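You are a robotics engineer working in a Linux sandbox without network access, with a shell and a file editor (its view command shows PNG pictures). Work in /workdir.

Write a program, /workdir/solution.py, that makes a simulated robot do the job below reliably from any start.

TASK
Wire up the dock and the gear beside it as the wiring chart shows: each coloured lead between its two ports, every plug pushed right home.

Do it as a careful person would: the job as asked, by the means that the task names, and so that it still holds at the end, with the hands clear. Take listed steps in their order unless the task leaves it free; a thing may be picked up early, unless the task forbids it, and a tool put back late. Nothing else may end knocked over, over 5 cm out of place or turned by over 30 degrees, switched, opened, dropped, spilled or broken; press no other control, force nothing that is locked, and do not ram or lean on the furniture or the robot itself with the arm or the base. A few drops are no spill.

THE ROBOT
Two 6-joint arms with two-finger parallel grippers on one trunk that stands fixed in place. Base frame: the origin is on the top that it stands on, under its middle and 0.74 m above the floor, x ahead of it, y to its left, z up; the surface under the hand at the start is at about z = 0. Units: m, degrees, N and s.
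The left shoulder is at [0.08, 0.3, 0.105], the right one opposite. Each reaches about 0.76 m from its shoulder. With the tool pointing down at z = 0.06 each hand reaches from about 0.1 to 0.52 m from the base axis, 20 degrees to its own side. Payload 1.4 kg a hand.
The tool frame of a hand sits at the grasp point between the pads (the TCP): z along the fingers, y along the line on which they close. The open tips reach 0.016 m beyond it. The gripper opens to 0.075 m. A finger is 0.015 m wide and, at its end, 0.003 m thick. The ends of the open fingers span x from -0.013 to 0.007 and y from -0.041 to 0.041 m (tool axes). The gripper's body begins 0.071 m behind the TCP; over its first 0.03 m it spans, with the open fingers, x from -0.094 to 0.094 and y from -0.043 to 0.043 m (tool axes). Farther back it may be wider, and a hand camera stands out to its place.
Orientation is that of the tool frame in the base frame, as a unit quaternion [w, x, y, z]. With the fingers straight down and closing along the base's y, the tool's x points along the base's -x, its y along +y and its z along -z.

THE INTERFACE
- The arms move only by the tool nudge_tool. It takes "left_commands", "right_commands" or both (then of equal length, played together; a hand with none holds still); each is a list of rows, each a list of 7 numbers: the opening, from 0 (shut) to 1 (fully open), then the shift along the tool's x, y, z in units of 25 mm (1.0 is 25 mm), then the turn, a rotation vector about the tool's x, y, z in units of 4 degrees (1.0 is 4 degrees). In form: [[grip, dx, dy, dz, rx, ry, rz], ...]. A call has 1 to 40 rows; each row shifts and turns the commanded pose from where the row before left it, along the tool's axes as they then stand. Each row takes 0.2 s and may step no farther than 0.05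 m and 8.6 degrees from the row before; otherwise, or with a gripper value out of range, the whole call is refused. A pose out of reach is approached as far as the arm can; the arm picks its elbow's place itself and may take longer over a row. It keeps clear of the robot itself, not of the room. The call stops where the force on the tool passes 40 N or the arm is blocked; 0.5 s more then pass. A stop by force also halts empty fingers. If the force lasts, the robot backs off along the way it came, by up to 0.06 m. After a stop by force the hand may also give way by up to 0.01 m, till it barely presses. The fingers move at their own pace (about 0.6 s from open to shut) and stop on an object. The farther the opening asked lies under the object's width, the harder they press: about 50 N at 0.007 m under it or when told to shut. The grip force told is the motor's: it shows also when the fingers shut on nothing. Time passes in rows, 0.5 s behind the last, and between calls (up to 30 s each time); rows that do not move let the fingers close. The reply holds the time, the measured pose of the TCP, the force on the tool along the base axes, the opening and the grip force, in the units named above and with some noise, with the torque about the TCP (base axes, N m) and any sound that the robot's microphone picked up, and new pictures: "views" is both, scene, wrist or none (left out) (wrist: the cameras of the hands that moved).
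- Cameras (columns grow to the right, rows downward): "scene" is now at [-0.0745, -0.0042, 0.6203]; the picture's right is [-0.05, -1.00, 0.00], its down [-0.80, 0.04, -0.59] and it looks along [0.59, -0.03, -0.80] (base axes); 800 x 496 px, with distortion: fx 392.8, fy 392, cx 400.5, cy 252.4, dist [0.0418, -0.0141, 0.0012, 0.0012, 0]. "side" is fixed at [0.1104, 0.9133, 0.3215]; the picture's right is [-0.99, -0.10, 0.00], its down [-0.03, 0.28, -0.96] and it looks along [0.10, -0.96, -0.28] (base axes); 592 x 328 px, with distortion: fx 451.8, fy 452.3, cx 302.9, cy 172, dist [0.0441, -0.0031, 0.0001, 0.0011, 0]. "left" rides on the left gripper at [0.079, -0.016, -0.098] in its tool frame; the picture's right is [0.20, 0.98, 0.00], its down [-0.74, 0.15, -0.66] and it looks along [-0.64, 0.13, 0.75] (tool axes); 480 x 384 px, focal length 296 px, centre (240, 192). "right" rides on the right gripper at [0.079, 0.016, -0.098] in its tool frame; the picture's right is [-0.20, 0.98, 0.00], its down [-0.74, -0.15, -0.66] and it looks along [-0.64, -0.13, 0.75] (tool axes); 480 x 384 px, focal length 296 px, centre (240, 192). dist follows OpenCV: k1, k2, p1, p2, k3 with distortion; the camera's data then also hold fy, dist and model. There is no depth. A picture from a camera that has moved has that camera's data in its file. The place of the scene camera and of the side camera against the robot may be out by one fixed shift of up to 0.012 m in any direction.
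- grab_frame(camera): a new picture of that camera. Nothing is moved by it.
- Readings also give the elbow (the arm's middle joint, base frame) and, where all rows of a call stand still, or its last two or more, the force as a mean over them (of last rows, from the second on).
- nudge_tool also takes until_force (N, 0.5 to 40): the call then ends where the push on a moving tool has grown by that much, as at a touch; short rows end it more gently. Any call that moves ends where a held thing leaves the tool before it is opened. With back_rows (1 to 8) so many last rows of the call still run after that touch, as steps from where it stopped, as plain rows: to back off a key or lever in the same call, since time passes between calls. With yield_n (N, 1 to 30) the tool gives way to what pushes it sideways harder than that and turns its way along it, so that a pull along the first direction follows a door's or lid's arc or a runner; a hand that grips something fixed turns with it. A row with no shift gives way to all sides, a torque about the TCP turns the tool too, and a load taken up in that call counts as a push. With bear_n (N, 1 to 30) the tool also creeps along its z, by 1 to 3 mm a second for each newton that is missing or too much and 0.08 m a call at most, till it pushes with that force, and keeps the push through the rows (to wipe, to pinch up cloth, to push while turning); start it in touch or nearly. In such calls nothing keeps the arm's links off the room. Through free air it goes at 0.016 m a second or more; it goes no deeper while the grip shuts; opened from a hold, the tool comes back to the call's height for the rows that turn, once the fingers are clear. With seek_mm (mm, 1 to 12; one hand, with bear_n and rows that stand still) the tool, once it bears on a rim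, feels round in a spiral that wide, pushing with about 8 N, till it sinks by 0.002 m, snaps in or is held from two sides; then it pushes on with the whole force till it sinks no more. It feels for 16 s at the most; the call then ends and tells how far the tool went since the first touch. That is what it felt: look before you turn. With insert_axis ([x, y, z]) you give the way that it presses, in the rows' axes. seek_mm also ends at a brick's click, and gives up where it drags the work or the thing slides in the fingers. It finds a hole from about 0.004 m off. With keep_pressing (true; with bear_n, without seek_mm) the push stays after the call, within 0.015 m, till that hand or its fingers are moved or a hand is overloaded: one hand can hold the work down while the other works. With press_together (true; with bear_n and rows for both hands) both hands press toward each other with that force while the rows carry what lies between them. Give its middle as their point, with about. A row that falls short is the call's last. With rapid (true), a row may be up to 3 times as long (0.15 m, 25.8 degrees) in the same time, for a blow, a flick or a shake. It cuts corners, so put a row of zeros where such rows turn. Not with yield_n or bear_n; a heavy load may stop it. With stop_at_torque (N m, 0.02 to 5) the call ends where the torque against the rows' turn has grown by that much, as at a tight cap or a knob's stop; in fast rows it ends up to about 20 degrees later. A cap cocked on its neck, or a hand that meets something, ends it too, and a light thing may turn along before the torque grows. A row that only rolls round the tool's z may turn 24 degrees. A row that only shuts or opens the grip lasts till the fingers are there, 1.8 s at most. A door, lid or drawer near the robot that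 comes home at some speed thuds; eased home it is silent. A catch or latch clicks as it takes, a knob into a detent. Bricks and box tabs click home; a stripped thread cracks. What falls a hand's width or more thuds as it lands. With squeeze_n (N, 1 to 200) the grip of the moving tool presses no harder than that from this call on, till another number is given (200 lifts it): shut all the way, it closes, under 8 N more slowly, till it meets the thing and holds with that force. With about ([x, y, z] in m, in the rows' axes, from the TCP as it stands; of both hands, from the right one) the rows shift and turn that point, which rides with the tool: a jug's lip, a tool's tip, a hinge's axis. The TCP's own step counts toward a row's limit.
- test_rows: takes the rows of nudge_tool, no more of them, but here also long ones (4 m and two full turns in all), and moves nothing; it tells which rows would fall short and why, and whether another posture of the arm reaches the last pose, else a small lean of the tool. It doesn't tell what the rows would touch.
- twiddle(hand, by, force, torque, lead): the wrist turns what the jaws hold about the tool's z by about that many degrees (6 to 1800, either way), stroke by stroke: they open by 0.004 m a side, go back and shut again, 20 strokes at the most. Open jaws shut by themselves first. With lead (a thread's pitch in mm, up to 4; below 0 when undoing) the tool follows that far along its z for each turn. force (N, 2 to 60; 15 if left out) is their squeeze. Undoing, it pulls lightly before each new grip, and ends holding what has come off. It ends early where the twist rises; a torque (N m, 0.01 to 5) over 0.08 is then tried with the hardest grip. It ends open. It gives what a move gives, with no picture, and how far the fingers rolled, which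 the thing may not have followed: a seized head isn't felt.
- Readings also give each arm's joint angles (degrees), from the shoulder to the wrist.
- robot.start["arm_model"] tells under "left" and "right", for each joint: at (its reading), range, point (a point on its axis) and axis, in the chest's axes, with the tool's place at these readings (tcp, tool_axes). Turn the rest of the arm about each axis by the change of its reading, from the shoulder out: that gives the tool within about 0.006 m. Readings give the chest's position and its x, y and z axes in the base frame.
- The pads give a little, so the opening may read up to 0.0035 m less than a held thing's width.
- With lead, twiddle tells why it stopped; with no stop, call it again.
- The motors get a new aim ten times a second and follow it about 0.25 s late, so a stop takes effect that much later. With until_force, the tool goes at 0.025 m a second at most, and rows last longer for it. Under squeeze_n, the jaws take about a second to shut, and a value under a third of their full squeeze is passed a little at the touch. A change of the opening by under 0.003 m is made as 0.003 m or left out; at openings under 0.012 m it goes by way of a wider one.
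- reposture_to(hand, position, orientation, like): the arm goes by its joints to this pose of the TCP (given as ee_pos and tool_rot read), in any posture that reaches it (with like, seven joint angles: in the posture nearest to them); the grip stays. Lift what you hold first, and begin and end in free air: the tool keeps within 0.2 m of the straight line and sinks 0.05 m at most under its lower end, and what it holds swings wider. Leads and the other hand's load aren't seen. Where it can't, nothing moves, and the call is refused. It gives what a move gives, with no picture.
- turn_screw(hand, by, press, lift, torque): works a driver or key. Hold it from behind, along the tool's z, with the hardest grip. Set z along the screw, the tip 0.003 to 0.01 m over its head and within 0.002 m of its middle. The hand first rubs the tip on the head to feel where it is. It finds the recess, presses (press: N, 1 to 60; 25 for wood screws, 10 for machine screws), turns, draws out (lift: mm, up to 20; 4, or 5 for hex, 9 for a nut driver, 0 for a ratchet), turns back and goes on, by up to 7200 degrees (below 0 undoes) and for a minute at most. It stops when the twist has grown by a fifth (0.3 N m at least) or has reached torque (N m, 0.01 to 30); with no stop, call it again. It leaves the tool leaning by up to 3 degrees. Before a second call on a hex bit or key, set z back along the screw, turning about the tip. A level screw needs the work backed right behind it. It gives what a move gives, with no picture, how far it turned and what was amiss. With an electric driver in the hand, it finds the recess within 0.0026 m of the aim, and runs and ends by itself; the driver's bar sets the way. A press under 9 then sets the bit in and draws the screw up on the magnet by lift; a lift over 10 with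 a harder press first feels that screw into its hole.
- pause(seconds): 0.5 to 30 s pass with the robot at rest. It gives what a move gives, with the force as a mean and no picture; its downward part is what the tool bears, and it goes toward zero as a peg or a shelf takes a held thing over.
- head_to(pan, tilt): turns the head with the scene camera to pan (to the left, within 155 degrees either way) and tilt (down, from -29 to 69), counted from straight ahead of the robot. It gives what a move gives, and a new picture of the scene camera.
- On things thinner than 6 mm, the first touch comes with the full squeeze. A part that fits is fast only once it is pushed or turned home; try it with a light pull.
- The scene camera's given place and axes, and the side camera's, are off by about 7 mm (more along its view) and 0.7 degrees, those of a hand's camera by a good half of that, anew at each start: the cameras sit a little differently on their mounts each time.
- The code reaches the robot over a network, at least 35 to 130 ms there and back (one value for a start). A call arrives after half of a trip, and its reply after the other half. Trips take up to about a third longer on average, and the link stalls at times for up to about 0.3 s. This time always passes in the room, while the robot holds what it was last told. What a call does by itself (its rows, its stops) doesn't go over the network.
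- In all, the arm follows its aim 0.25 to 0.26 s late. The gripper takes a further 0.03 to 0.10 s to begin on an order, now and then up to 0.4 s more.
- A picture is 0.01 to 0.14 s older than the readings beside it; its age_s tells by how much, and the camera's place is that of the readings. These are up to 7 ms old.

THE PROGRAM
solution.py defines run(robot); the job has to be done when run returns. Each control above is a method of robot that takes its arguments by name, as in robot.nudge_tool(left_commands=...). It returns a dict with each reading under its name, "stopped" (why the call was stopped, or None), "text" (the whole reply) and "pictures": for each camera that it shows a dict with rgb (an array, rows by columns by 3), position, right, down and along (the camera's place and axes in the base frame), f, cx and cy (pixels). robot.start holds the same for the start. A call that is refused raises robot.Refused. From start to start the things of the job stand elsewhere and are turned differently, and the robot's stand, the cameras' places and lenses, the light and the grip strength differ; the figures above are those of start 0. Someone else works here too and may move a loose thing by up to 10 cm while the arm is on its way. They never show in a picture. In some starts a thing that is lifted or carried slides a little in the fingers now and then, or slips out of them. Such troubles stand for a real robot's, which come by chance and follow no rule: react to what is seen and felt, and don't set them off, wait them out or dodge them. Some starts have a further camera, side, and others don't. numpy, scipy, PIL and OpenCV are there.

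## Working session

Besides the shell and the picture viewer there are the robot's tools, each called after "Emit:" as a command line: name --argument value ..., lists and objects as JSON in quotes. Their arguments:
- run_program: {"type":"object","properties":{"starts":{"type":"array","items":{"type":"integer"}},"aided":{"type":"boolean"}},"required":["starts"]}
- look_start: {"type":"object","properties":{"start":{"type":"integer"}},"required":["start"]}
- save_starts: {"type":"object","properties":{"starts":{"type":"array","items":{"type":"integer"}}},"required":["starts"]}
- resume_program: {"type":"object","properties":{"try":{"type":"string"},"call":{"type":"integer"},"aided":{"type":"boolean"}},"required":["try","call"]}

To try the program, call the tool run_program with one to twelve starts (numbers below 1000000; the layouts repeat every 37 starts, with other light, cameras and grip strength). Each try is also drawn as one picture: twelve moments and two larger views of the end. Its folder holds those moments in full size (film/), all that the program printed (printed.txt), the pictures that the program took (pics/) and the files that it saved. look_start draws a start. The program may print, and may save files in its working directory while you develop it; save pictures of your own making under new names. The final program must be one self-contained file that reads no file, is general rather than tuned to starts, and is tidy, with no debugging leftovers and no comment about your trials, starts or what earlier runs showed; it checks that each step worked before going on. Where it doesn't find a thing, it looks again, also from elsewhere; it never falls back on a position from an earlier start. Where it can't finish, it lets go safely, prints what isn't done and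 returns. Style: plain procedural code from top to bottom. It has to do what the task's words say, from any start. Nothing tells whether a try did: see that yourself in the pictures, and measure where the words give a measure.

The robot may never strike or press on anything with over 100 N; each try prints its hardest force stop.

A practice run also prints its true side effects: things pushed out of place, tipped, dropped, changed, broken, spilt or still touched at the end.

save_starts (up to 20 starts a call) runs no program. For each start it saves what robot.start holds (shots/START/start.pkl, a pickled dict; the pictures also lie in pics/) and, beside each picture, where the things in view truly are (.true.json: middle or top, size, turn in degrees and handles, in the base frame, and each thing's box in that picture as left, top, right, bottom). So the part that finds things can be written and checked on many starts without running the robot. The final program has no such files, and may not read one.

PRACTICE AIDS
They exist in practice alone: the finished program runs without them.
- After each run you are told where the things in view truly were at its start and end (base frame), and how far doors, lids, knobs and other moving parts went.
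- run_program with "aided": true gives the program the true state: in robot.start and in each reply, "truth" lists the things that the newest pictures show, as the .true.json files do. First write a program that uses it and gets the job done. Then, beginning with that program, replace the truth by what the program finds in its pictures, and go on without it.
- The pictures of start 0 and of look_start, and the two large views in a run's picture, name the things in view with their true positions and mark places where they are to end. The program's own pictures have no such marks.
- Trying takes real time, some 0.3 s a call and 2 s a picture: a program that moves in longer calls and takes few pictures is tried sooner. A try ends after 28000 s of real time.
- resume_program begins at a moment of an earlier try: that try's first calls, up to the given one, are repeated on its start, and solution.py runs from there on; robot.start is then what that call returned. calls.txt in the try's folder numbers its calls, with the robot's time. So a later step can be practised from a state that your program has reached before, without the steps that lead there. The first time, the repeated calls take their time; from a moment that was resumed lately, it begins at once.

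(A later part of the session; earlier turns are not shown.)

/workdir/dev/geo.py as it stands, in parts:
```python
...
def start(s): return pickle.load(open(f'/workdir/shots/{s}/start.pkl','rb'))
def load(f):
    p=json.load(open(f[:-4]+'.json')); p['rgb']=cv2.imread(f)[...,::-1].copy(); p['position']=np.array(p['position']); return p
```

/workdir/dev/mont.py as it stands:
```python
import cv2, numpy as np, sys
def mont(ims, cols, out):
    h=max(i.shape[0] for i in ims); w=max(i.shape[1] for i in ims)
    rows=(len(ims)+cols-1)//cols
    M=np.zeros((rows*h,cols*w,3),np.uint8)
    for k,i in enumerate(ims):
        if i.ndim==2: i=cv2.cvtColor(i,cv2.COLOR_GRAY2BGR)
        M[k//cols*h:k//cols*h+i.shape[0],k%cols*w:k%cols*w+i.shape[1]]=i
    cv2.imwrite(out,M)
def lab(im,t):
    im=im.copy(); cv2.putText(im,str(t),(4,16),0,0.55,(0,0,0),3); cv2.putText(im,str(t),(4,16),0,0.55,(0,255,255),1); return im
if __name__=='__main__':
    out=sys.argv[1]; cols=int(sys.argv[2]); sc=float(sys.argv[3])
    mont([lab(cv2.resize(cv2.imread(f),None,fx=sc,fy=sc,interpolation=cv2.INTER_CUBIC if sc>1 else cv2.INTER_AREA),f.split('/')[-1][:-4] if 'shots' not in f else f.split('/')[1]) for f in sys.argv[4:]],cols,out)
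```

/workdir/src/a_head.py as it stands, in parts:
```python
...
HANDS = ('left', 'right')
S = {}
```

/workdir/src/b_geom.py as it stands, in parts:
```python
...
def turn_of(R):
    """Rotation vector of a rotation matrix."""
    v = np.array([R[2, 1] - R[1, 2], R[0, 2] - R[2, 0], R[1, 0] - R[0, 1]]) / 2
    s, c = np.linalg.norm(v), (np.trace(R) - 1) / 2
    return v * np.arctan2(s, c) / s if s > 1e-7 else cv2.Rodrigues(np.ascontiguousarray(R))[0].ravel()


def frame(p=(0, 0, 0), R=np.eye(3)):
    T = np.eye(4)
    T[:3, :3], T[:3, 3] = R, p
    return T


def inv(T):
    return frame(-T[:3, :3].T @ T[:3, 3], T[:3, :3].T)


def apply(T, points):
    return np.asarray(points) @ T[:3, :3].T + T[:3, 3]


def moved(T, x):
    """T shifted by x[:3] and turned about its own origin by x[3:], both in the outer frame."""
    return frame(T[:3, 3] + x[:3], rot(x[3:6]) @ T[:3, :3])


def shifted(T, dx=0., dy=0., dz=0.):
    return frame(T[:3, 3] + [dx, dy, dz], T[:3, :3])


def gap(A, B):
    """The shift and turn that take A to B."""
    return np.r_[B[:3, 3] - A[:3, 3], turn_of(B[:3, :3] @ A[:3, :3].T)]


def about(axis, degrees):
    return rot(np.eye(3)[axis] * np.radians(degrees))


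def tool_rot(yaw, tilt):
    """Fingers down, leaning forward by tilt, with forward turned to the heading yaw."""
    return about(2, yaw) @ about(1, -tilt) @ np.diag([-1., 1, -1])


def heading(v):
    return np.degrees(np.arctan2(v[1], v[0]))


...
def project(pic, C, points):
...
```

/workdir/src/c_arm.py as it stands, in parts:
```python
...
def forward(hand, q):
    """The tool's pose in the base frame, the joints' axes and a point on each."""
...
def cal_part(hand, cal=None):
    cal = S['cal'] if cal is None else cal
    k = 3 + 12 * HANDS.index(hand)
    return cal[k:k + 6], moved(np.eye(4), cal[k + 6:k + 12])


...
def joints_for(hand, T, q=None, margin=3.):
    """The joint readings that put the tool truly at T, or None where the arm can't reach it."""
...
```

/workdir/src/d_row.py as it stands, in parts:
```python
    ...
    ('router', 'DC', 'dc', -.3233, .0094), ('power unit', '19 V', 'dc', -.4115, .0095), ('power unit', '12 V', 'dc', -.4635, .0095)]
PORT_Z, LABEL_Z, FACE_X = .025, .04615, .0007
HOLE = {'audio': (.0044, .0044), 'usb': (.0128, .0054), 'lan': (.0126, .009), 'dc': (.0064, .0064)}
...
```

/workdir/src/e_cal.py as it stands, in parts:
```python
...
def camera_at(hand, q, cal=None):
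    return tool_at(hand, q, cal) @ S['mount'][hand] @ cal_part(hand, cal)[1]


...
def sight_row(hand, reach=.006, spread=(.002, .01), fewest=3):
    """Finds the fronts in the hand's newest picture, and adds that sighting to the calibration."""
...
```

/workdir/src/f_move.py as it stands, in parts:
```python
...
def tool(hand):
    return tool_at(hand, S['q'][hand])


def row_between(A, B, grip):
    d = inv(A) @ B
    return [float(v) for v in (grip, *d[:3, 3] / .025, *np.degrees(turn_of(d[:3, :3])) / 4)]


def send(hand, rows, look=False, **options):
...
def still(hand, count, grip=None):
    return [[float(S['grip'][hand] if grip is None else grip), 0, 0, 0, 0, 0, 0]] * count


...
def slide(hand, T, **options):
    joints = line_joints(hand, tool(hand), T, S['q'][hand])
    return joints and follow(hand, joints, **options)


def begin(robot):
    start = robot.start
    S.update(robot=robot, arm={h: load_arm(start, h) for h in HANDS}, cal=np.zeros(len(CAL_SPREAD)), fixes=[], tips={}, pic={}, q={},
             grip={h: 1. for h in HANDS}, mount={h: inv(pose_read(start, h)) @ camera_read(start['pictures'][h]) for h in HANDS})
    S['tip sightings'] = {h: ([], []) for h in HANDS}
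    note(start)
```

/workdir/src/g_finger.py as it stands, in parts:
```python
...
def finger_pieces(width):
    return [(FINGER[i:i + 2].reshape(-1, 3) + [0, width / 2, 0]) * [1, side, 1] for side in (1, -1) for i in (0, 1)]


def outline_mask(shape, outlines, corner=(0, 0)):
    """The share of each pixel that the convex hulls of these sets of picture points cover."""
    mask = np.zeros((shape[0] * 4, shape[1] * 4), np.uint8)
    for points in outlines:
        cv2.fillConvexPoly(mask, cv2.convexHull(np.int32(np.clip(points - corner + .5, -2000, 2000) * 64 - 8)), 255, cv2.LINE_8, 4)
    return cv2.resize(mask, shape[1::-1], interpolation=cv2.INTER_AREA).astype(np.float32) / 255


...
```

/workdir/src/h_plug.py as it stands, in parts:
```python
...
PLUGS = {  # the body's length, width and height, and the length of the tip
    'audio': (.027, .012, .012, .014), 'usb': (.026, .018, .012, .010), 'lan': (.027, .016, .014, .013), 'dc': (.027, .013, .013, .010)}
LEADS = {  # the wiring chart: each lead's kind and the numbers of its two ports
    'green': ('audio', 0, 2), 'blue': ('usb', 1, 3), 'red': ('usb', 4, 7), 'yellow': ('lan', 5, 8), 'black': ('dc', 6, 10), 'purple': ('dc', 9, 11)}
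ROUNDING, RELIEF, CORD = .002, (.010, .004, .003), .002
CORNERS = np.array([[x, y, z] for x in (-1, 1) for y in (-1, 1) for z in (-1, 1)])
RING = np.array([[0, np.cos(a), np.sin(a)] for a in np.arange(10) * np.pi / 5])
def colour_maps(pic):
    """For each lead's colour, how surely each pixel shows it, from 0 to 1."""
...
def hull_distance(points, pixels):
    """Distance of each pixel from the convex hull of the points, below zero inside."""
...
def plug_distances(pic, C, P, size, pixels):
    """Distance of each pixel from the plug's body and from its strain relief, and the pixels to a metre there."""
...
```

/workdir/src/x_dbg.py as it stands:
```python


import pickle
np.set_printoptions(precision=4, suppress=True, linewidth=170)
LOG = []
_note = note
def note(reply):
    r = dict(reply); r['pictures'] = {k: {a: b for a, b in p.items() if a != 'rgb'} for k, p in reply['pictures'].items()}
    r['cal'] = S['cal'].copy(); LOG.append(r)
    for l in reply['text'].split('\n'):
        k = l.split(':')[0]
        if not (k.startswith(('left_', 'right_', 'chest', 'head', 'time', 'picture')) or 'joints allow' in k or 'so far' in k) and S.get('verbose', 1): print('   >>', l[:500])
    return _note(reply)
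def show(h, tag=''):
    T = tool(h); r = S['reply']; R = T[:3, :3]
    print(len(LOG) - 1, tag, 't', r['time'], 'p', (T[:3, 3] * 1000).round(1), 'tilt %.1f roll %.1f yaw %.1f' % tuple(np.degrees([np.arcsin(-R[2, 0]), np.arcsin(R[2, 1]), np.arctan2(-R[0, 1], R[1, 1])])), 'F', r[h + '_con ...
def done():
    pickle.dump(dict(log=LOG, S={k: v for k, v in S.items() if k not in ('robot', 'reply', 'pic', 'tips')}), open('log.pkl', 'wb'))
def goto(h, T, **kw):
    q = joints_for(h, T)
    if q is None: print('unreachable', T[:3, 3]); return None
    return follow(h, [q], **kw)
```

View /workdir/v/a.png

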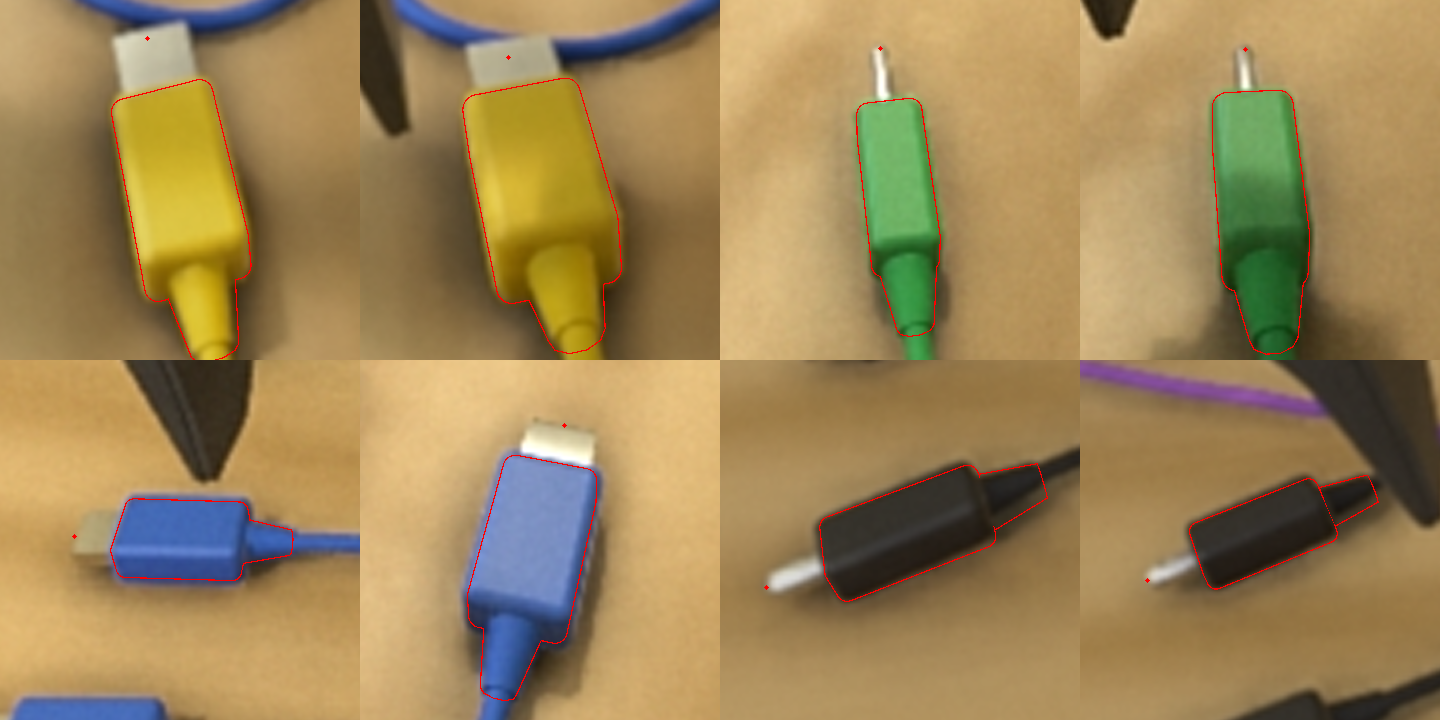

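```bash
cd /workdir/src; python3 - <<'E'
s=open('h_plug.py').read()
s=s.replace("""    'audio': (.027, .012, .012, .014), 'usb': (.026, .018, .012, .010), 'lan': (.027, .016, .014, .013), 'dc': (.027, .013, .013, .010)}""",
"""    'audio': (.028, .012, .012, .014), 'usb': (.028, .018, .012, .009), 'lan': (.028, .016, .014, .013), 'dc': (.028, .013, .013, .010)}""")
s=s.replace("(.010, .004, .003)","(.010, .0048, .003)")
s+='''

def fit_plug(pic, C, colour, P0, spread, hidden=None, size=None, bands=(.005, .002), first=None):
    """Fits the plug's outline to the picture, from P0 and with the given spread of its six freedoms along its own axes."""
    size = size or PLUGS[LEADS[colour][0]]
    shown, free = colour_maps(pic)[colour], np.flatnonzero(spread)
    x = np.zeros(len(free)) if first is None else np.array(first)[free]

    def pose(x):
        return P0 @ moved(np.eye(4), np.eye(6)[:, free] @ x)
    for band in bands:
        P = pose(x)
        box = project(pic, C, apply(P, CORNERS * [.028, .016, .014] - [.018, 0, 0]))
        (u0, v0), (u1, v1) = np.int32(np.clip([box.min(0), box.max(0)], 0, np.array(shown.shape[::-1]) - 1))
        stride = 2 if (u1 - u0) * (v1 - v0) * band > 15 else 1
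        pixels = np.mgrid[u0:u1 + 1:stride, v0:v1 + 1:stride].reshape(2, -1).T
        body, relief, scale = plug_distances(pic, C, P, size, pixels)
        cord = project(pic, C, apply(P, np.r_[RING * .004 - [size[0] + RELIEF[0], 0, 0], RING * .008 - [size[0] + .026, 0, 0]]))
        near = abs(np.minimum(body, relief)) < band * scale + 1
        use = near & (hull_distance(cord, pixels) > 0)
        if hidden is not None:
            use &= ~hidden[pixels[:, 1], pixels[:, 0]]
        if use.sum() < 20:
            return None
        pixels, seen, soft = pixels[use], shown[pixels[use, 1], pixels[use, 0]], max(.6, band * scale / 8)

        def misses(x):
            body, relief, _ = plug_distances(pic, C, pose(x), size, pixels)
            return np.r_[(.5 - .5 * np.tanh((np.minimum(body, relief) + .4) / soft / 2) - seen) * stride, x / np.array(spread)[free]]
        fit = least_squares(misses, x, x_scale=np.array([.001] * 3 + [.03] * 3)[free], xtol=1e-3, ftol=1e-3, max_nfev=12)
        x = fit.x
    return dict(P=pose(x), x=np.eye(6)[:, free] @ x, miss=np.abs(fit.fun[:len(seen)]).mean() / stride, share=use.sum() / near.sum(), cost=fit.cost)


def finger_mask(hand, near_only=False):
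    """The pixels of the hand's newest picture that its fingers cover."""
    pic, C = S['pic'][hand], S['mount'][hand] @ cal_part(hand)[1]
    pieces = [p for p in finger_pieces(S['reply'][hand + '_width']) if not near_only or p[:, 1].sum() * C[1, 3] > 0]
    mask = outline_mask(pic['rgb'].shape, [project(pic, C, p) for p in pieces]) > .2
    mask[255:] = True
    return cv2.dilate(np.uint8(mask), np.ones((3, 3))) > 0
'''
open('h_plug.py','w').write(s)
s=open('x_dbg.py').read()
s+='''def restore(robot, run, i=None):
    import glob
    D = pickle.load(open(glob.glob(f'/workdir/runs/{run:03d}_*')[0] + '/log.pkl', 'rb'))
    S.update(D['S']); S.update(robot=robot, pic={}, tips=S.get('tips', {}))
    note(robot.start)
    for h in HANDS: S['grip'][h] = min(1, robot.start[h + '_width'] / .075) if robot.start[h + '_gripper_force'] < 5 else 0
def desc(P):
    R = P[:3, :3]; return '%s yaw %.1f pitch %.1f roll %.1f' % ((P[:3, 3] * 1000).round(1), heading(R[:, 0]), np.degrees(np.arcsin(R[2, 0])), np.degrees(np.arcsin(R[2, 1])))
def tr(name='plug'):
    return [(t['name'], t['centre'], t.get('yaw'), t.get('tilt')) for t in S['reply'].get('truth', []) if name in t['name']]
'''
s=s.replace("('robot', 'reply', 'pic', 'tips')","('robot', 'reply', 'pic')").replace("def done():","def done():\n    S['tips'] = {h: ({k: v for k, v in t[0].items() if k not in ('rgb', 'maps')},) + tuple(t[1:]) for h, t in S['tips'].items()}")
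open('x_dbg.py','w').write(s)
E
cat > t2.py <<'E'
def settle(h,T,n=3,tol=.001,**kw):
    for i in range(n):
        slide(h,T,**kw); d=gap(tool(h),T)
        if np.linalg.norm(d[:3])<tol: break
def run(robot):
    restore(robot,9); h='left'; col='blue'
    P=frame([-.2075,.273,.006],about(2,99))
    goto(h,frame([-.204,.25,.05],tool_rot(99,15)),look=True,grip=.5)
    f=fit_plug(S['pic'][h],camera_at(h,S['q'][h]),col,P,(.01,.01,0,0,0,.2),finger_mask(h),bands=(.01,.005,.002)); P=f['P']; print(desc(P),f['miss'])
    G=lambda z: frame(apply(P,[-.026,0,0])*[1,1,0]+[0,0,z],tool_rot(heading(P[:3,0]),40))
    settle(h,G(.035),look=True,grip=.45); show(h)
    f=fit_plug(S['pic'][h],camera_at(h,S['q'][h]),col,P,(.003,.003,.001,0,0,.05),finger_mask(h)); print(desc(f['P']),f['miss'])
    for z in (.02,.014,.01,.006):
        slide(h,G(z),look=True); show(h,z)
    send(h,still(h,5,0),True); show(h,'shut')
    f=fit_plug(S['pic'][h],camera_at(h,S['q'][h]),col,P,(.003,.003,.002,.02,.02,.05),finger_mask(h,True)); print(desc(f['P']),f['miss'])
    H=inv(tool(h))@f['P']; flat=frame(R=tool_rot(0,40))
    slide(h,shifted(tool(h),dz=.05),look=True); show(h,'lift'); print(tr('blue plug'))
    f=fit_plug(S['pic'][h],camera_at(h,S['q'][h]),col,tool(h)@H,(.003,.001,.003,.02,.05,.02),finger_mask(h,True)); print(desc(flat@H),desc(flat@inv(tool(h))@f['P']),f['miss'])
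    for x,z in ((-.07,.05),(-.04,.025),(-.02,.025)):
        settle(h,frame([x,.05,z])@inv(H),look=True); show(h,'port'); fix=sight_row(h); print(fix and fix['marks'], fix and gap(camera_at(h,S['q'][h]),fix['C'])*1000, tr('blue plug'))
        f=fit_plug(S['pic'][h],camera_at(h,S['q'][h]),col,tool(h)@H,(.003,.001,.003,.02,.05,.02),finger_mask(h,True)); print(desc(flat@inv(tool(h))@f['P']),f['miss'],desc(f['P']))
    done()
E
cd ..; ./mk t2.py
```

```text
(no output)
```

Emit:
resume_program --try "runs/009_start0" --call 31 --aided true

```text
start 0: the program ran to its end; ended at 89 s after 16 calls; force stops 1, the hardest at 44 N; side effects: ow blue lead b is still touched; picture: runs/010_start0/film.png
truly, at the start (base frame, m): green lead middle [0.418, 0.267, 0.003]; green plug middle [0.342, 0.387, 0.006], turned 33.0 degrees; green plug middle [0.39, 0.409, 0.006], turned 33.0 degrees; blue lead middle [0.259, 0.239, 0.003]; blue plug middle [0.212, 0.378, 0.006], turned 9.0 degrees; blue plug middle [0.265, 0.378, 0.006], turned 9.0 degrees; red lead middle [0.388, -0.039, 0.003]; red plug middle [0.404, 0.066, 0.006], turned 24.0 degrees; red plug middle [0.455, 0.08, 0.006], turned 24.0 degrees; yellow lead middle [0.232, -0.033, 0.003]; yellow plug middle [0.203, 0.113, 0.007], turned 1.0 degrees; yellow plug middle [0.255, 0.106, 0.007], turned 1.0 degrees; black lead middle [0.309, -0.342, 0.004]; black plug middle [0.233, -0.213, 0.007], turned 18.0 degrees; black plug middle [0.288, -0.207, 0.007], turned 24.0 degrees; purple lead middle [0.337, -0.264, 0.003]
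truly, at the end (base frame, m): green lead middle [0.418, 0.267, 0.003]; green plug middle [0.342, 0.387, 0.006], turned 33.0 degrees; green plug middle [0.39, 0.409, 0.006], turned 33.0 degrees; blue lead middle [0.294, 0.174, 0.006]; blue plug middle [0.213, 0.379, 0.006], turned 18.0 degrees; blue plug middle [0.431, 0.164, 0.035], turned -86.0 degrees; red lead middle [0.388, -0.039, 0.003]; red plug middle [0.404, 0.066, 0.006], turned 24.0 degrees; red plug middle [0.455, 0.08, 0.006], turned 24.0 degrees; yellow lead middle [0.232, -0.033, 0.003]; yellow plug middle [0.203, 0.113, 0.007], turned 1.0 degrees; yellow plug middle [0.255, 0.106, 0.007], turned 2.0 degrees; black lead middle [0.309, -0.342, 0.004]; black plug middle [0.233, -0.213, 0.007], turned 18.0 degrees; black plug middle [0.288, -0.207, 0.007], turned 24.0 degrees; purple lead middle [0.337, -0.264, 0.003]
6665
3  t 69.5 p [-199.2  249.2   34.3] tilt 40.0 roll -0.2 yaw 98.9 F [-1.6, 2.1, -1.0] w 0.0338 0.0
[-208.1  285.1    0.7] yaw 101.6 pitch 0.0 roll 0.0 0.12371582748034196
4 0.02 t 70.8 p [-200.9  250.7   21.8] tilt 40.5 roll 0.3 yaw 98.9 F [-0.2, -0.3, 2.2] w 0.0338 0.1
5 0.014 t 72.0 p [-200.6  250.9   16.3] tilt 40.4 roll 0.2 yaw 98.6 F [-1.4, -1.0, 8.6] w 0.0338 0.1
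6 0.01 t 73.2 p [-201.9  250.8   14.7] tilt 41.0 roll 0.9 yaw 98.1 F [0.9, -6.3, 23.0] w 0.0338 0.1
   >> stopped in row 3 (left hand): the force on the tool passed its limit at 44 N (the readings are from after the stop); the commanded pose is now the measured one
7 0.006 t 74.4 p [-201.5  251.    15.6] tilt 41.0 roll 1.1 yaw 97.8 F [1.5, -4.6, 17.3] w 0.0338 0.1
8 shut t 76.2 p [-202.9  251.2   15.8] tilt 41.4 roll 1.2 yaw 97.5 F [1.6, -6.4, 16.5] w 0.0169 50.0
[-206.5  284.    -1.1] yaw 95.2 pitch -2.9 roll -0.6 0.19142810019842638
9 lift t 77.8 p [-202.8  252.5   61.9] tilt 41.4 roll 1.3 yaw 97.9 F [0.6, -1.9, -3.7] w 0.0169 50.1
[('blue plug', [0.212, 0.378, 0.006], 9.0, 90), ('blue plug', [0.263, 0.38, 0.051], 10.0, 91)]
[ 32.6  -1.1 -17.6] yaw -2.4 pitch -4.3 roll -1.8 [ 35.3  -1.2 -18.3] yaw -2.7 pitch -9.8 roll -2.6 0.27463465772407936
12 port t 84.0 p [-103.9   47.8   65.2] tilt 44.3 roll 1.6 yaw 2.2 F [0.6, -2.2, 1.9] w 0.0169 49.7
[ 3  4  5  6  7  8  9 12 16 18 19 20 21 22 23 24 25 26 27 29] [ 0.0136 -0.5005  0.3656 -0.1473 -2.8525  2.663 ] [('blue plug', [0.213, 0.379, 0.006], 18.0, 90), ('blue plug', [0.38, 0.163, 0.058], -85.0, 96)]
[ 33.8  -1.2 -17.5] yaw -2.6 pitch -9.9 roll -2.1 0.203708831264996 [-69.2  48.2  49.4] yaw -0.2 pitch -5.6 roll -0.3
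15 port t 87.9 p [-72.4  48.7  40. ] tilt 44.4 roll 1.7 yaw 2.4 F [-4.8, 2.5, -0.7] w 0.0169 49.9
[ 3  4  5  6  7  8 12 13 14 15 18 19 20 21 22 23 24 25 26] [-0.6585 -0.869  -0.1045 -0.2927 -3.7443 -3.3432] [('blue plug', [0.213, 0.379, 0.006], 18.0, 90), ('blue plug', [0.411, 0.163, 0.034], -86.0, 96)]
[ 32.3  -0.9 -11.4] yaw -2.3 pitch 0.5 roll -1.4 0.1476002976913288 [-39.7  49.5  30.2] yaw 0.0 pitch 4.8 roll 0.5
16 port t 89.3 p [-53.4  50.   39.7] tilt 44.2 roll 1.7 yaw 2.6 F [-4.8, 1.5, -0.3] w 0.0169 50.3
[ 3  4  5  6  7  8  9 12 14 15 18 19 20 21 22 23 24 25 26] [-0.7094 -0.5313 -0.4526  1.3177 -1.0372 -2.5428] [('blue plug', [0.213, 0.379, 0.006], 18.0, 90), ('blue plug', [0.431, 0.164, 0.035], -86.0, 96)]
[ 32.1  -0.9 -10.7] yaw -2.0 pitch 1.0 roll -1.2 0.11039178792634263 [-20.7  50.9  30.8] yaw 0.4 pitch 5.2 roll 0.6
```

```bash
cd /workdir; head -2 runs/010_start0/printed.txt; python3 dev/rl.py 10 3 2 crop=120,110,360,330 3 5 8 9 12 16
```

```text
[-203.4  275.3    6. ] yaw 98.6 pitch 0.0 roll 0.0 0.1281663723546665
3  t 69.5 p [-199.2  249.2   34.3] tilt 40.0 roll -0.2 yaw 98.9 F [-1.6, 2.1, -1.0] w 0.0338 0.0
6
```

View /workdir/v/a.png

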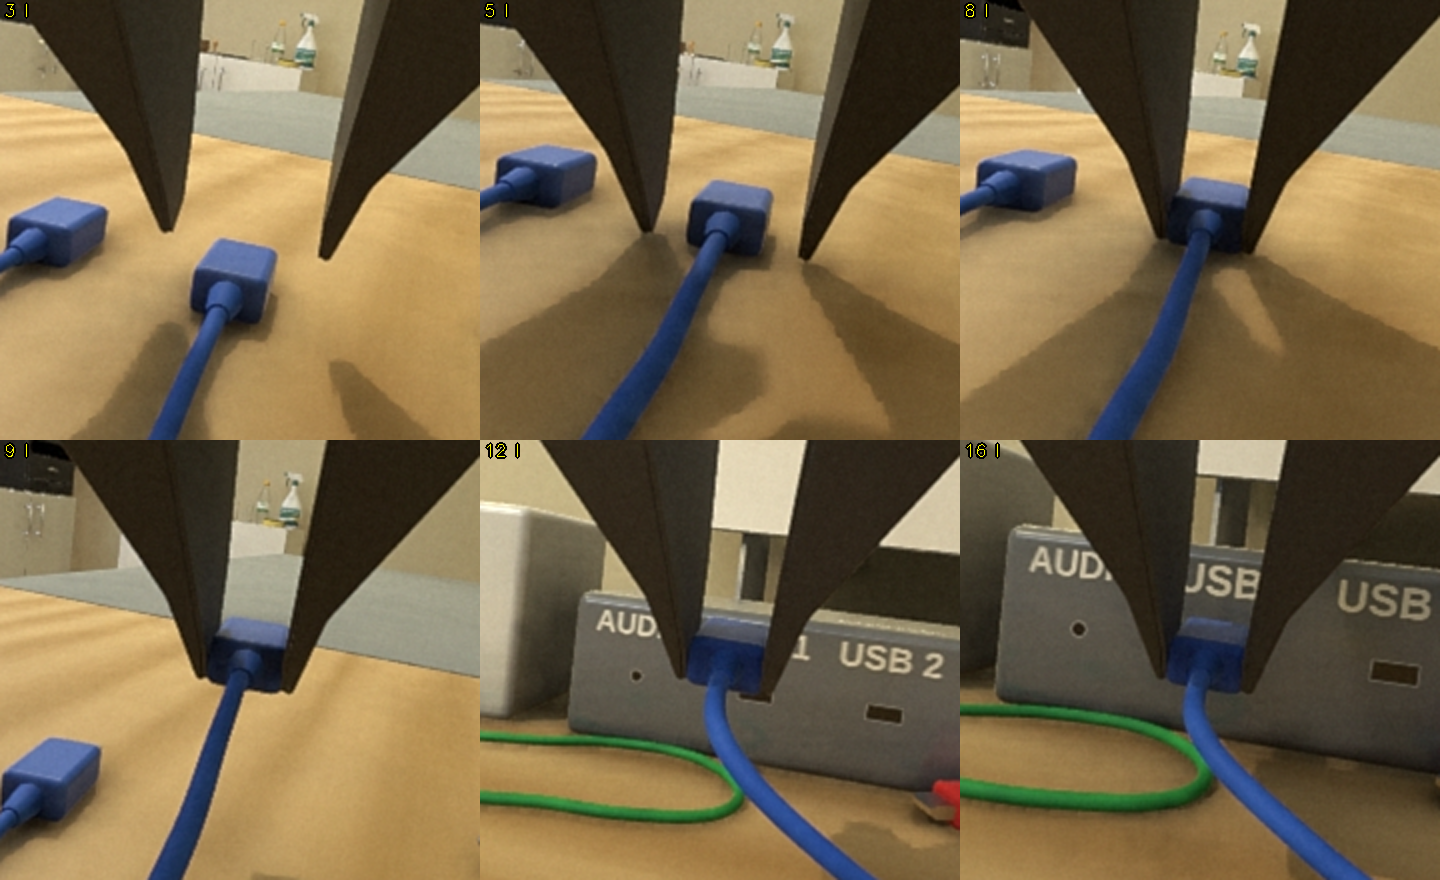

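```bash
cd /workdir/src; cat > t2.py <<'E'
def settle(h,T,n=3,tol=.001,**kw):
    for i in range(n):
        slide(h,T,**kw); d=gap(tool(h),T)
        if np.linalg.norm(d[:3])<tol: break
def run(robot):
    restore(robot,10); h='left'; col='blue'
    H=inv(frame(R=tool_rot(0,40)))@frame([.024,0,-.0106])
    settle(h,frame([-.016,.05,.025])@inv(H),look=True); show(h,'port'); print(desc(tool(h)@H),tr('blue plug')[-1])
    ax=[float(v) for v in H[:3,0]]
    send(h,still(h,5),True,bear_n=15,seek_mm=5,insert_axis=ax); show(h,'seek'); print(desc(tool(h)@H),tr('blue plug')[-1])
    print(S['reply']['text'])
    send(h,still(h,5),True,bear_n=28,insert_axis=ax); show(h,'bear'); print(desc(tool(h)@H),tr('blue plug')[-1])
    send(h,still(h,4,.4),True); show(h,'open'); print(tr('blue plug')[-1])
    slide(h,shifted(tool(h),-.02,0,.03),look=True); show(h,'back'); print(tr('blue plug')[-1])
    goto(h,frame([-.06,.05,.09],tool_rot(0,5)),look=True,grip=1); show(h,'back'); print(tr('blue plug')[-1])
    done()
E
cd ..; ./mk t2.py
```

```text
(no output)
```

Emit:
resume_program --try "runs/010_start0" --call 16 --aided true

```text
start 0: the program ran to its end; ended at 65 s after 8 calls; force stops 0; side effects: none; picture: runs/011_start0/film.png
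truly, at the start (base frame, m): green lead middle [0.418, 0.267, 0.003]; green plug middle [0.342, 0.387, 0.006], turned 33.0 degrees; green plug middle [0.39, 0.409, 0.006], turned 33.0 degrees; blue lead middle [0.259, 0.239, 0.003]; blue plug middle [0.212, 0.378, 0.006], turned 9.0 degrees; blue plug middle [0.265, 0.378, 0.006], turned 9.0 degrees; red lead middle [0.388, -0.039, 0.003]; red plug middle [0.404, 0.066, 0.006], turned 24.0 degrees; red plug middle [0.455, 0.08, 0.006], turned 24.0 degrees; yellow lead middle [0.232, -0.033, 0.003]; yellow plug middle [0.203, 0.113, 0.007], turned 1.0 degrees; yellow plug middle [0.255, 0.106, 0.007], turned 1.0 degrees; black lead middle [0.309, -0.342, 0.004]; black plug middle [0.233, -0.213, 0.007], turned 18.0 degrees; black plug middle [0.288, -0.207, 0.007], turned 24.0 degrees; purple lead middle [0.337, -0.264, 0.003]
truly, at the end (base frame, m): green lead middle [0.418, 0.267, 0.003]; green plug middle [0.342, 0.387, 0.006], turned 33.0 degrees; green plug middle [0.39, 0.409, 0.006], turned 33.0 degrees; blue lead middle [0.259, 0.239, 0.003]; blue plug middle [0.212, 0.378, 0.006], turned 9.0 degrees; blue plug middle [0.265, 0.378, 0.006], turned 9.0 degrees; red lead middle [0.388, -0.039, 0.003]; red plug middle [0.404, 0.066, 0.006], turned 24.0 degrees; red plug middle [0.455, 0.08, 0.006], turned 24.0 degrees; yellow lead middle [0.232, -0.033, 0.003]; yellow plug middle [0.203, 0.113, 0.007], turned 1.0 degrees; yellow plug middle [0.255, 0.106, 0.007], turned 1.0 degrees; black lead middle [0.309, -0.342, 0.004]; black plug middle [0.233, -0.213, 0.007], turned 18.0 degrees; black plug middle [0.288, -0.207, 0.007], turned 24.0 degrees; purple lead middle [0.337, -0.264, 0.003]
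y 0.017 m and 2.0 degrees)
   >> left hand out of reach, approached as far as the arm can: row 1 (row 1: the arm would meet the other arm; short by 0.031 m and 3.0 degrees)
   >> left hand out of reach, approached as far as the arm can: row 1 (row 1: the arm would meet the other arm; short by 0.031 m and 3.0 degrees)
3 port t 40.9 p [-106.3   99.3   71.6] tilt 30.2 roll -0.1 yaw -1.2 F [-3.9, 2.0, -1.5] w 0.0749 0.0
[-84.5  98.8  57.1] yaw -1.2 pitch -9.8 roll -0.1 ('blue plug', [0.265, 0.378, 0.006], 9.0, 90)
   >> left hand out of reach, approached as far as the arm can: row 1 (row 1: the arm would meet the robot's body; short by 0.0 m and 0.0 degrees)
4 seek t 53.5 p [-29.4 103.1  63.4] tilt 30.5 roll -0.1 yaw 0.3 F [-3.8, -0.1, -0.2] w 0.0749 0.1
[ -7.4 103.1  49. ] yaw 0.2 pitch -9.5 roll -0.1 ('blue plug', [0.265, 0.378, 0.006], 9.0, 90)
time: 53.5
left_ee_pos: [0.4393, 0.2145, 0.0724]
left_tool_rot: [0.284, -0.036, 0.958, -0.011]
left_contact_force: [-3.8, -0.1, -0.2]
left_mean force: [-4.48, 0.56, -0.74]
left_moment: [0.01, 0.05, 0.09]
left_width: 0.0749
left_gripper_force: 0.1
left_joint angles: [14.1, 7.3, 0.0, 112.2, 28.3, 97.6, 16.2]
left_elbow: [0.1121, 0.2871, 0.3669]
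left hand out of reach, approached as far as the arm can: row 1 (row 1: the arm would meet the robot's body; short by 0.0 m and 0.0 degrees)
right_ee_pos: [0.259, 0.1006, 0.0504]
right_tool_rot: [0.088, -0.694, 0.707, 0.107]
right_contact_force: [1.1, 3.4, 0.3]
right_mean force: [1.6, 2.44, -0.5]
right_moment: [-0.06, 0.07, -0.04]
right_width: 0.045
right_gripper_force: 0.0
right_joint angles: [62.9, 36.8, 0.0, 71.9, 57.7, 81.7, -25.1]
right_elbow: [0.1408, -0.1409, 0.316]
left joints allow a turn about the tool's z of: [30.0, -100.0]
chest position: [-0.0002, 0.0001, 0.105]
chest axes: [[1.0, 0.0, 0.0], [0.0, 1.0, 0.0], [0.0, 0.0, 1.0]]
head pan, tilt: [-2.8, 53.5]
5 bear t 55.2 p [ -9.9 103.6  59.3] tilt 28.2 roll -0.2 yaw -0.9 F [-11.5, 2.8, 6.9] w 0.0749 0.1
[ 11.4 103.2  44.1] yaw -1.0 pitch -11.8 roll -0.2 ('blue plug', [0.265, 0.378, 0.006], 9.0, 90)
6 open t 61.4 p [-10.8 111.   57.6] tilt 27.6 roll 2.6 yaw -3.8 F [-5.5, 5.4, 6.3] w 0.0364 30.5
('blue plug', [0.265, 0.378, 0.006], 9.0, 90)
7 back t 62.8 p [-16.3 104.   87.8] tilt 31.4 roll 0.2 yaw -0.8 F [3.6, -0.1, -1.8] w 0.0306 0.1
('blue plug', [0.265, 0.378, 0.006], 9.0, 90)
8 back t 64.6 p [-58.2  52.7  93.4] tilt 6.8 roll -0.3 yaw -0.3 F [-6.4, 2.3, -3.1] w 0.0749 0.0
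('blue plug', [0.265, 0.378, 0.006], 9.0, 90)
```

```bash
cd /workdir; tail -1 runs/010_start0/calls.txt; sed -i "/print(S\['reply'\]\['text'\])/d" src/t2.py; ./mk t2.py
```

```text
47 89.3 s nudge_tool
```

Emit:
resume_program --try "runs/010_start0" --call 47 --aided true

```text
start 0: the program ran to its end; ended at 112 s after 8 calls; force stops 1, the hardest at 44 N; side effects: none; picture: runs/012_start0/film.png
truly, at the start (base frame, m): green lead middle [0.418, 0.267, 0.003]; green plug middle [0.342, 0.387, 0.006], turned 33.0 degrees; green plug middle [0.39, 0.409, 0.006], turned 33.0 degrees; blue lead middle [0.259, 0.239, 0.003]; blue plug middle [0.212, 0.378, 0.006], turned 9.0 degrees; blue plug middle [0.265, 0.378, 0.006], turned 9.0 degrees; red lead middle [0.388, -0.039, 0.003]; red plug middle [0.404, 0.066, 0.006], turned 24.0 degrees; red plug middle [0.455, 0.08, 0.006], turned 24.0 degrees; yellow lead middle [0.232, -0.033, 0.003]; yellow plug middle [0.203, 0.113, 0.007], turned 1.0 degrees; yellow plug middle [0.255, 0.106, 0.007], turned 1.0 degrees; black lead middle [0.309, -0.342, 0.004]; black plug middle [0.233, -0.213, 0.007], turned 18.0 degrees; black plug middle [0.288, -0.207, 0.007], turned 24.0 degrees; purple lead middle [0.337, -0.264, 0.003]
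truly, at the end (base frame, m): green lead middle [0.418, 0.267, 0.003]; green plug middle [0.342, 0.387, 0.006], turned 33.0 degrees; green plug middle [0.39, 0.409, 0.006], turned 33.0 degrees; blue lead middle [0.299, 0.178, 0.005]; blue plug middle [0.213, 0.378, 0.006], turned 19.0 degrees; blue plug middle [0.45, 0.166, 0.028], turned -91.0 degrees; red lead middle [0.388, -0.039, 0.003]; red plug middle [0.404, 0.066, 0.006], turned 24.0 degrees; red plug middle [0.455, 0.08, 0.006], turned 24.0 degrees; yellow lead middle [0.232, -0.033, 0.003]; yellow plug middle [0.203, 0.113, 0.007], turned 1.0 degrees; yellow plug middle [0.255, 0.106, 0.007], turned 2.0 degrees; black lead middle [0.309, -0.342, 0.004]; black plug middle [0.233, -0.213, 0.007], turned 18.0 degrees; black plug middle [0.288, -0.207, 0.007], turned 24.0 degrees; purple lead middle [0.337, -0.264, 0.003]
3 port t 93.0 p [-40.6  48.8  34.7] tilt 39.7 roll -0.0 yaw -0.3 F [-4.6, 1.8, -0.9] w 0.0169 49.9
[-16.7  48.7  23.9] yaw -0.3 pitch -0.3 roll -0.0 ('blue plug', [0.443, 0.163, 0.029], -89.0, 91)
   >> the left tool went since the first touch: [0.0057, 0.0027, 0.0063]
   >> stopped in row 5 (left hand): it sank and bears again, or is held from two sides; the commanded pose is now the measured one
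4 seek t 105.9 p [-29.5  53.8  41.5] tilt 28.3 roll -0.6 yaw -2.1 F [-1.8, -1.0, 2.8] w 0.0169 49.9
[-8.1 52.9 26.3] yaw -2.2 pitch -11.7 roll -0.6 ('blue plug', [0.451, 0.166, 0.033], -92.0, 81)
5 bear t 107.6 p [-27.5  55.2  39.4] tilt 22.8 roll -0.6 yaw -2.4 F [-20.0, -0.7, 23.0] w 0.0169 50.1
[-7.8 54.2 22.1] yaw -2.6 pitch -17.2 roll -0.6 ('blue plug', [0.451, 0.166, 0.034], -92.0, 78)
6 open t 109.2 p [-18.8  55.1  36.8] tilt 24.3 roll -0.7 yaw -2.1 F [-10.0, -0.8, 14.3] w 0.0295 0.1
('blue plug', [0.45, 0.166, 0.028], -91.0, 95)
7 back t 110.6 p [-18.5  53.2  64. ] tilt 29.1 roll -0.8 yaw -2.3 F [5.8, -0.3, 0.3] w 0.0299 0.1
('blue plug', [0.45, 0.166, 0.028], -91.0, 95)
8 back t 112.4 p [-60.9  51.2  94. ] tilt 5.6 roll 0.4 yaw -0.0 F [-6.6, 2.2, -2.6] w 0.0749 0.0
('blue plug', [0.45, 0.166, 0.028], -91.0, 95)
```

```bash
cd /workdir; python3 dev/rl.py 12 3 2 crop=120,110,360,330 3-8
```

```text
6
```

View /workdir/v/a.png

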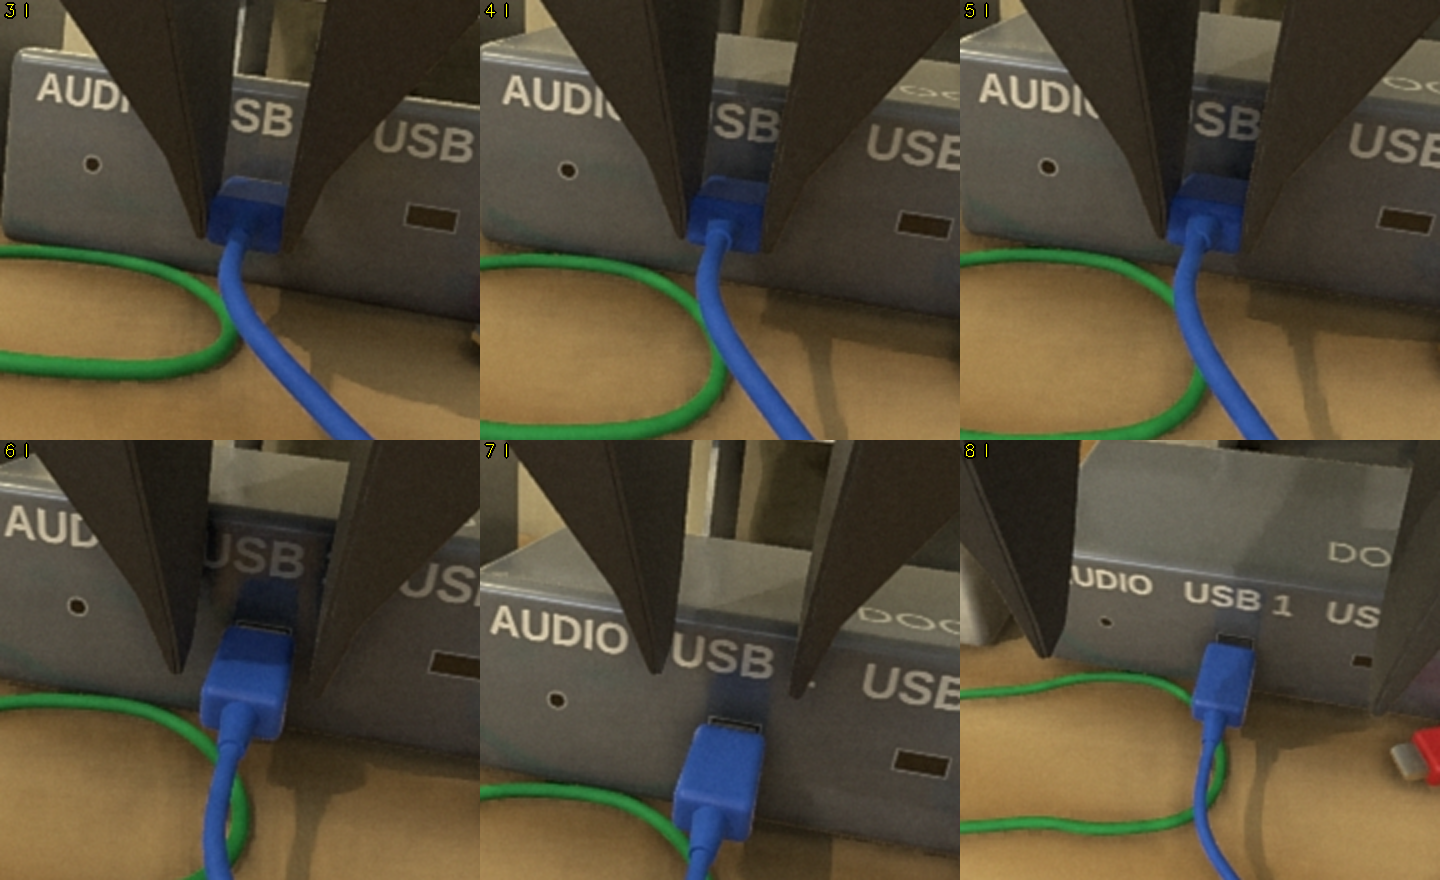

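```bash
cd /workdir/src; sed -i 's/PORT_Z, LABEL_Z, FACE_X = .025, .04615, .0007/PORT_Z, LABEL_Z, FACE_X = .030, .05115, .0007/' d_row.py; cat > t3.py <<'E'
def run(robot):
    begin(robot); S['cal'][:3]=[.47,.119,0]; S['cal0']=S['cal'].copy(); h='left'; D=[]
    def absolute(q):
        T=forward(h,q)[0]; v=turn_of(T[:3,:3]); a=np.linalg.norm(v)
        note(robot.reposture_to(hand=h,position=[float(x) for x in T[:3,3]],orientation=[float(np.cos(a/2))]+[float(x) for x in v/a*np.sin(a/2)])); S['aim']=q
    def step(q,tag,n=1,hold=2,g=0.):
        ps=[forward(h,S['aim']+(q-S['aim'])*s)[0] for s in np.linspace(0,1,n+1)]
        r=send(h,[row_between(a,b,g) for a,b in zip(ps,ps[1:])]+still(h,hold,g)); S['aim']=q
        D.append((tag,q,S['q'][h],r)); return r
    send(h,[[1,0,0,-1,0,0,0],[1,1.5,0,0,0,0,0],[1,1.5,0,0,0,0,0]])
    q0=joints_for(h,frame([-.06,.02,.06],tool_rot(0,40))); absolute(q0); step(q0,'start')
    for j in range(6):
        for d in (1,2,3,4,3.5,3,2.5,2,1.5,1,.5,0,-.5,-1,-2,-1.5,-1,-.5,0,.5,1,0):
            step(q0+np.eye(6)[j]*np.radians(d),f'j{j}',hold=1)
    for x in (-.04,-.03,-.02,-.01,0,.01,.0,-.02,-.05):
        r=step(joints_for(h,frame([x,.02,.04],tool_rot(0,40))),'push',n=3); show(h)
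        if r['stopped']: break
    pickle.dump((D,S['arm']),open('d.pkl','wb'))
E
cd ..; ./mk t3.py
```

```text
(no output)
```

Emit:
run_program --starts '[0]' --aided true

```text
start 0: the program ran to its end; ended at 153 s after 144 calls; force stops 0; side effects: none; picture: runs/013_start0/film.png
truly, at the start (base frame, m): green lead middle [0.418, 0.267, 0.003]; green plug middle [0.342, 0.387, 0.006], turned 33.0 degrees; green plug middle [0.39, 0.409, 0.006], turned 33.0 degrees; blue lead middle [0.259, 0.239, 0.003]; blue plug middle [0.212, 0.378, 0.006], turned 9.0 degrees; blue plug middle [0.265, 0.378, 0.006], turned 9.0 degrees; red lead middle [0.388, -0.039, 0.003]; red plug middle [0.404, 0.066, 0.006], turned 24.0 degrees; red plug middle [0.455, 0.08, 0.006], turned 24.0 degrees; yellow lead middle [0.232, -0.033, 0.003]; yellow plug middle [0.203, 0.113, 0.007], turned 1.0 degrees; yellow plug middle [0.255, 0.106, 0.007], turned 1.0 degrees; black lead middle [0.309, -0.342, 0.004]; black plug middle [0.233, -0.213, 0.007], turned 18.0 degrees; black plug middle [0.288, -0.207, 0.007], turned 24.0 degrees; purple lead middle [0.337, -0.264, 0.003]
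truly, at the end (base frame, m): green lead middle [0.418, 0.267, 0.003]; green plug middle [0.342, 0.387, 0.006], turned 33.0 degrees; green plug middle [0.39, 0.409, 0.006], turned 33.0 degrees; blue lead middle [0.259, 0.239, 0.003]; blue plug middle [0.212, 0.378, 0.006], turned 9.0 degrees; blue plug middle [0.265, 0.378, 0.006], turned 9.0 degrees; red lead middle [0.388, -0.039, 0.003]; red plug middle [0.404, 0.066, 0.006], turned 24.0 degrees; red plug middle [0.455, 0.08, 0.006], turned 24.0 degrees; yellow lead middle [0.232, -0.033, 0.003]; yellow plug middle [0.203, 0.113, 0.007], turned 1.0 degrees; yellow plug middle [0.255, 0.106, 0.007], turned 1.0 degrees; black lead middle [0.309, -0.342, 0.004]; black plug middle [0.233, -0.213, 0.007], turned 18.0 degrees; black plug middle [0.288, -0.207, 0.007], turned 24.0 degrees; purple lead middle [0.337, -0.264, 0.003]
136  t 140.3 p [-42.8  24.4  37.5] tilt 39.7 roll 0.4 yaw 0.9 F [-4.2, 1.7, 0.8] w 0.0 35.0
137  t 141.9 p [-32.   23.2  38.6] tilt 39.9 roll 0.2 yaw 0.8 F [-4.5, 1.5, 0.2] w 0.0 35.0
138  t 143.5 p [-20.2  22.   40.7] tilt 40.4 roll -0.0 yaw 0.7 F [-3.9, 1.2, -0.8] w 0.0 35.3
139  t 145.1 p [-15.6  22.2  40.5] tilt 39.3 roll 0.3 yaw 0.6 F [-12.8, 1.6, 7.2] w 0.0 35.1
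140  t 146.8 p [-15.9  23.6  39.4] tilt 36.8 roll 0.9 yaw 0.1 F [-21.5, 0.8, 18.8] w 0.0 35.3
141  t 148.4 p [-16.7  24.3  36.1] tilt 34.1 roll 1.6 yaw -0.2 F [-26.4, 0.9, 22.1] w 0.0 35.3
142  t 150.0 p [-17.8  23.7  34.2] tilt 35.5 roll 1.1 yaw -0.5 F [-9.2, -1.2, 10.5] w 0.0 35.2
143  t 151.6 p [-21.   22.2  37.3] tilt 39.2 roll 0.4 yaw -0.5 F [5.9, -1.9, -0.1] w 0.0 34.7
144  t 153.2 p [-51.7  22.2  35.9] tilt 39.1 roll 0.4 yaw -0.6 F [4.7, -1.5, -0.3] w 0.0 35.2
```

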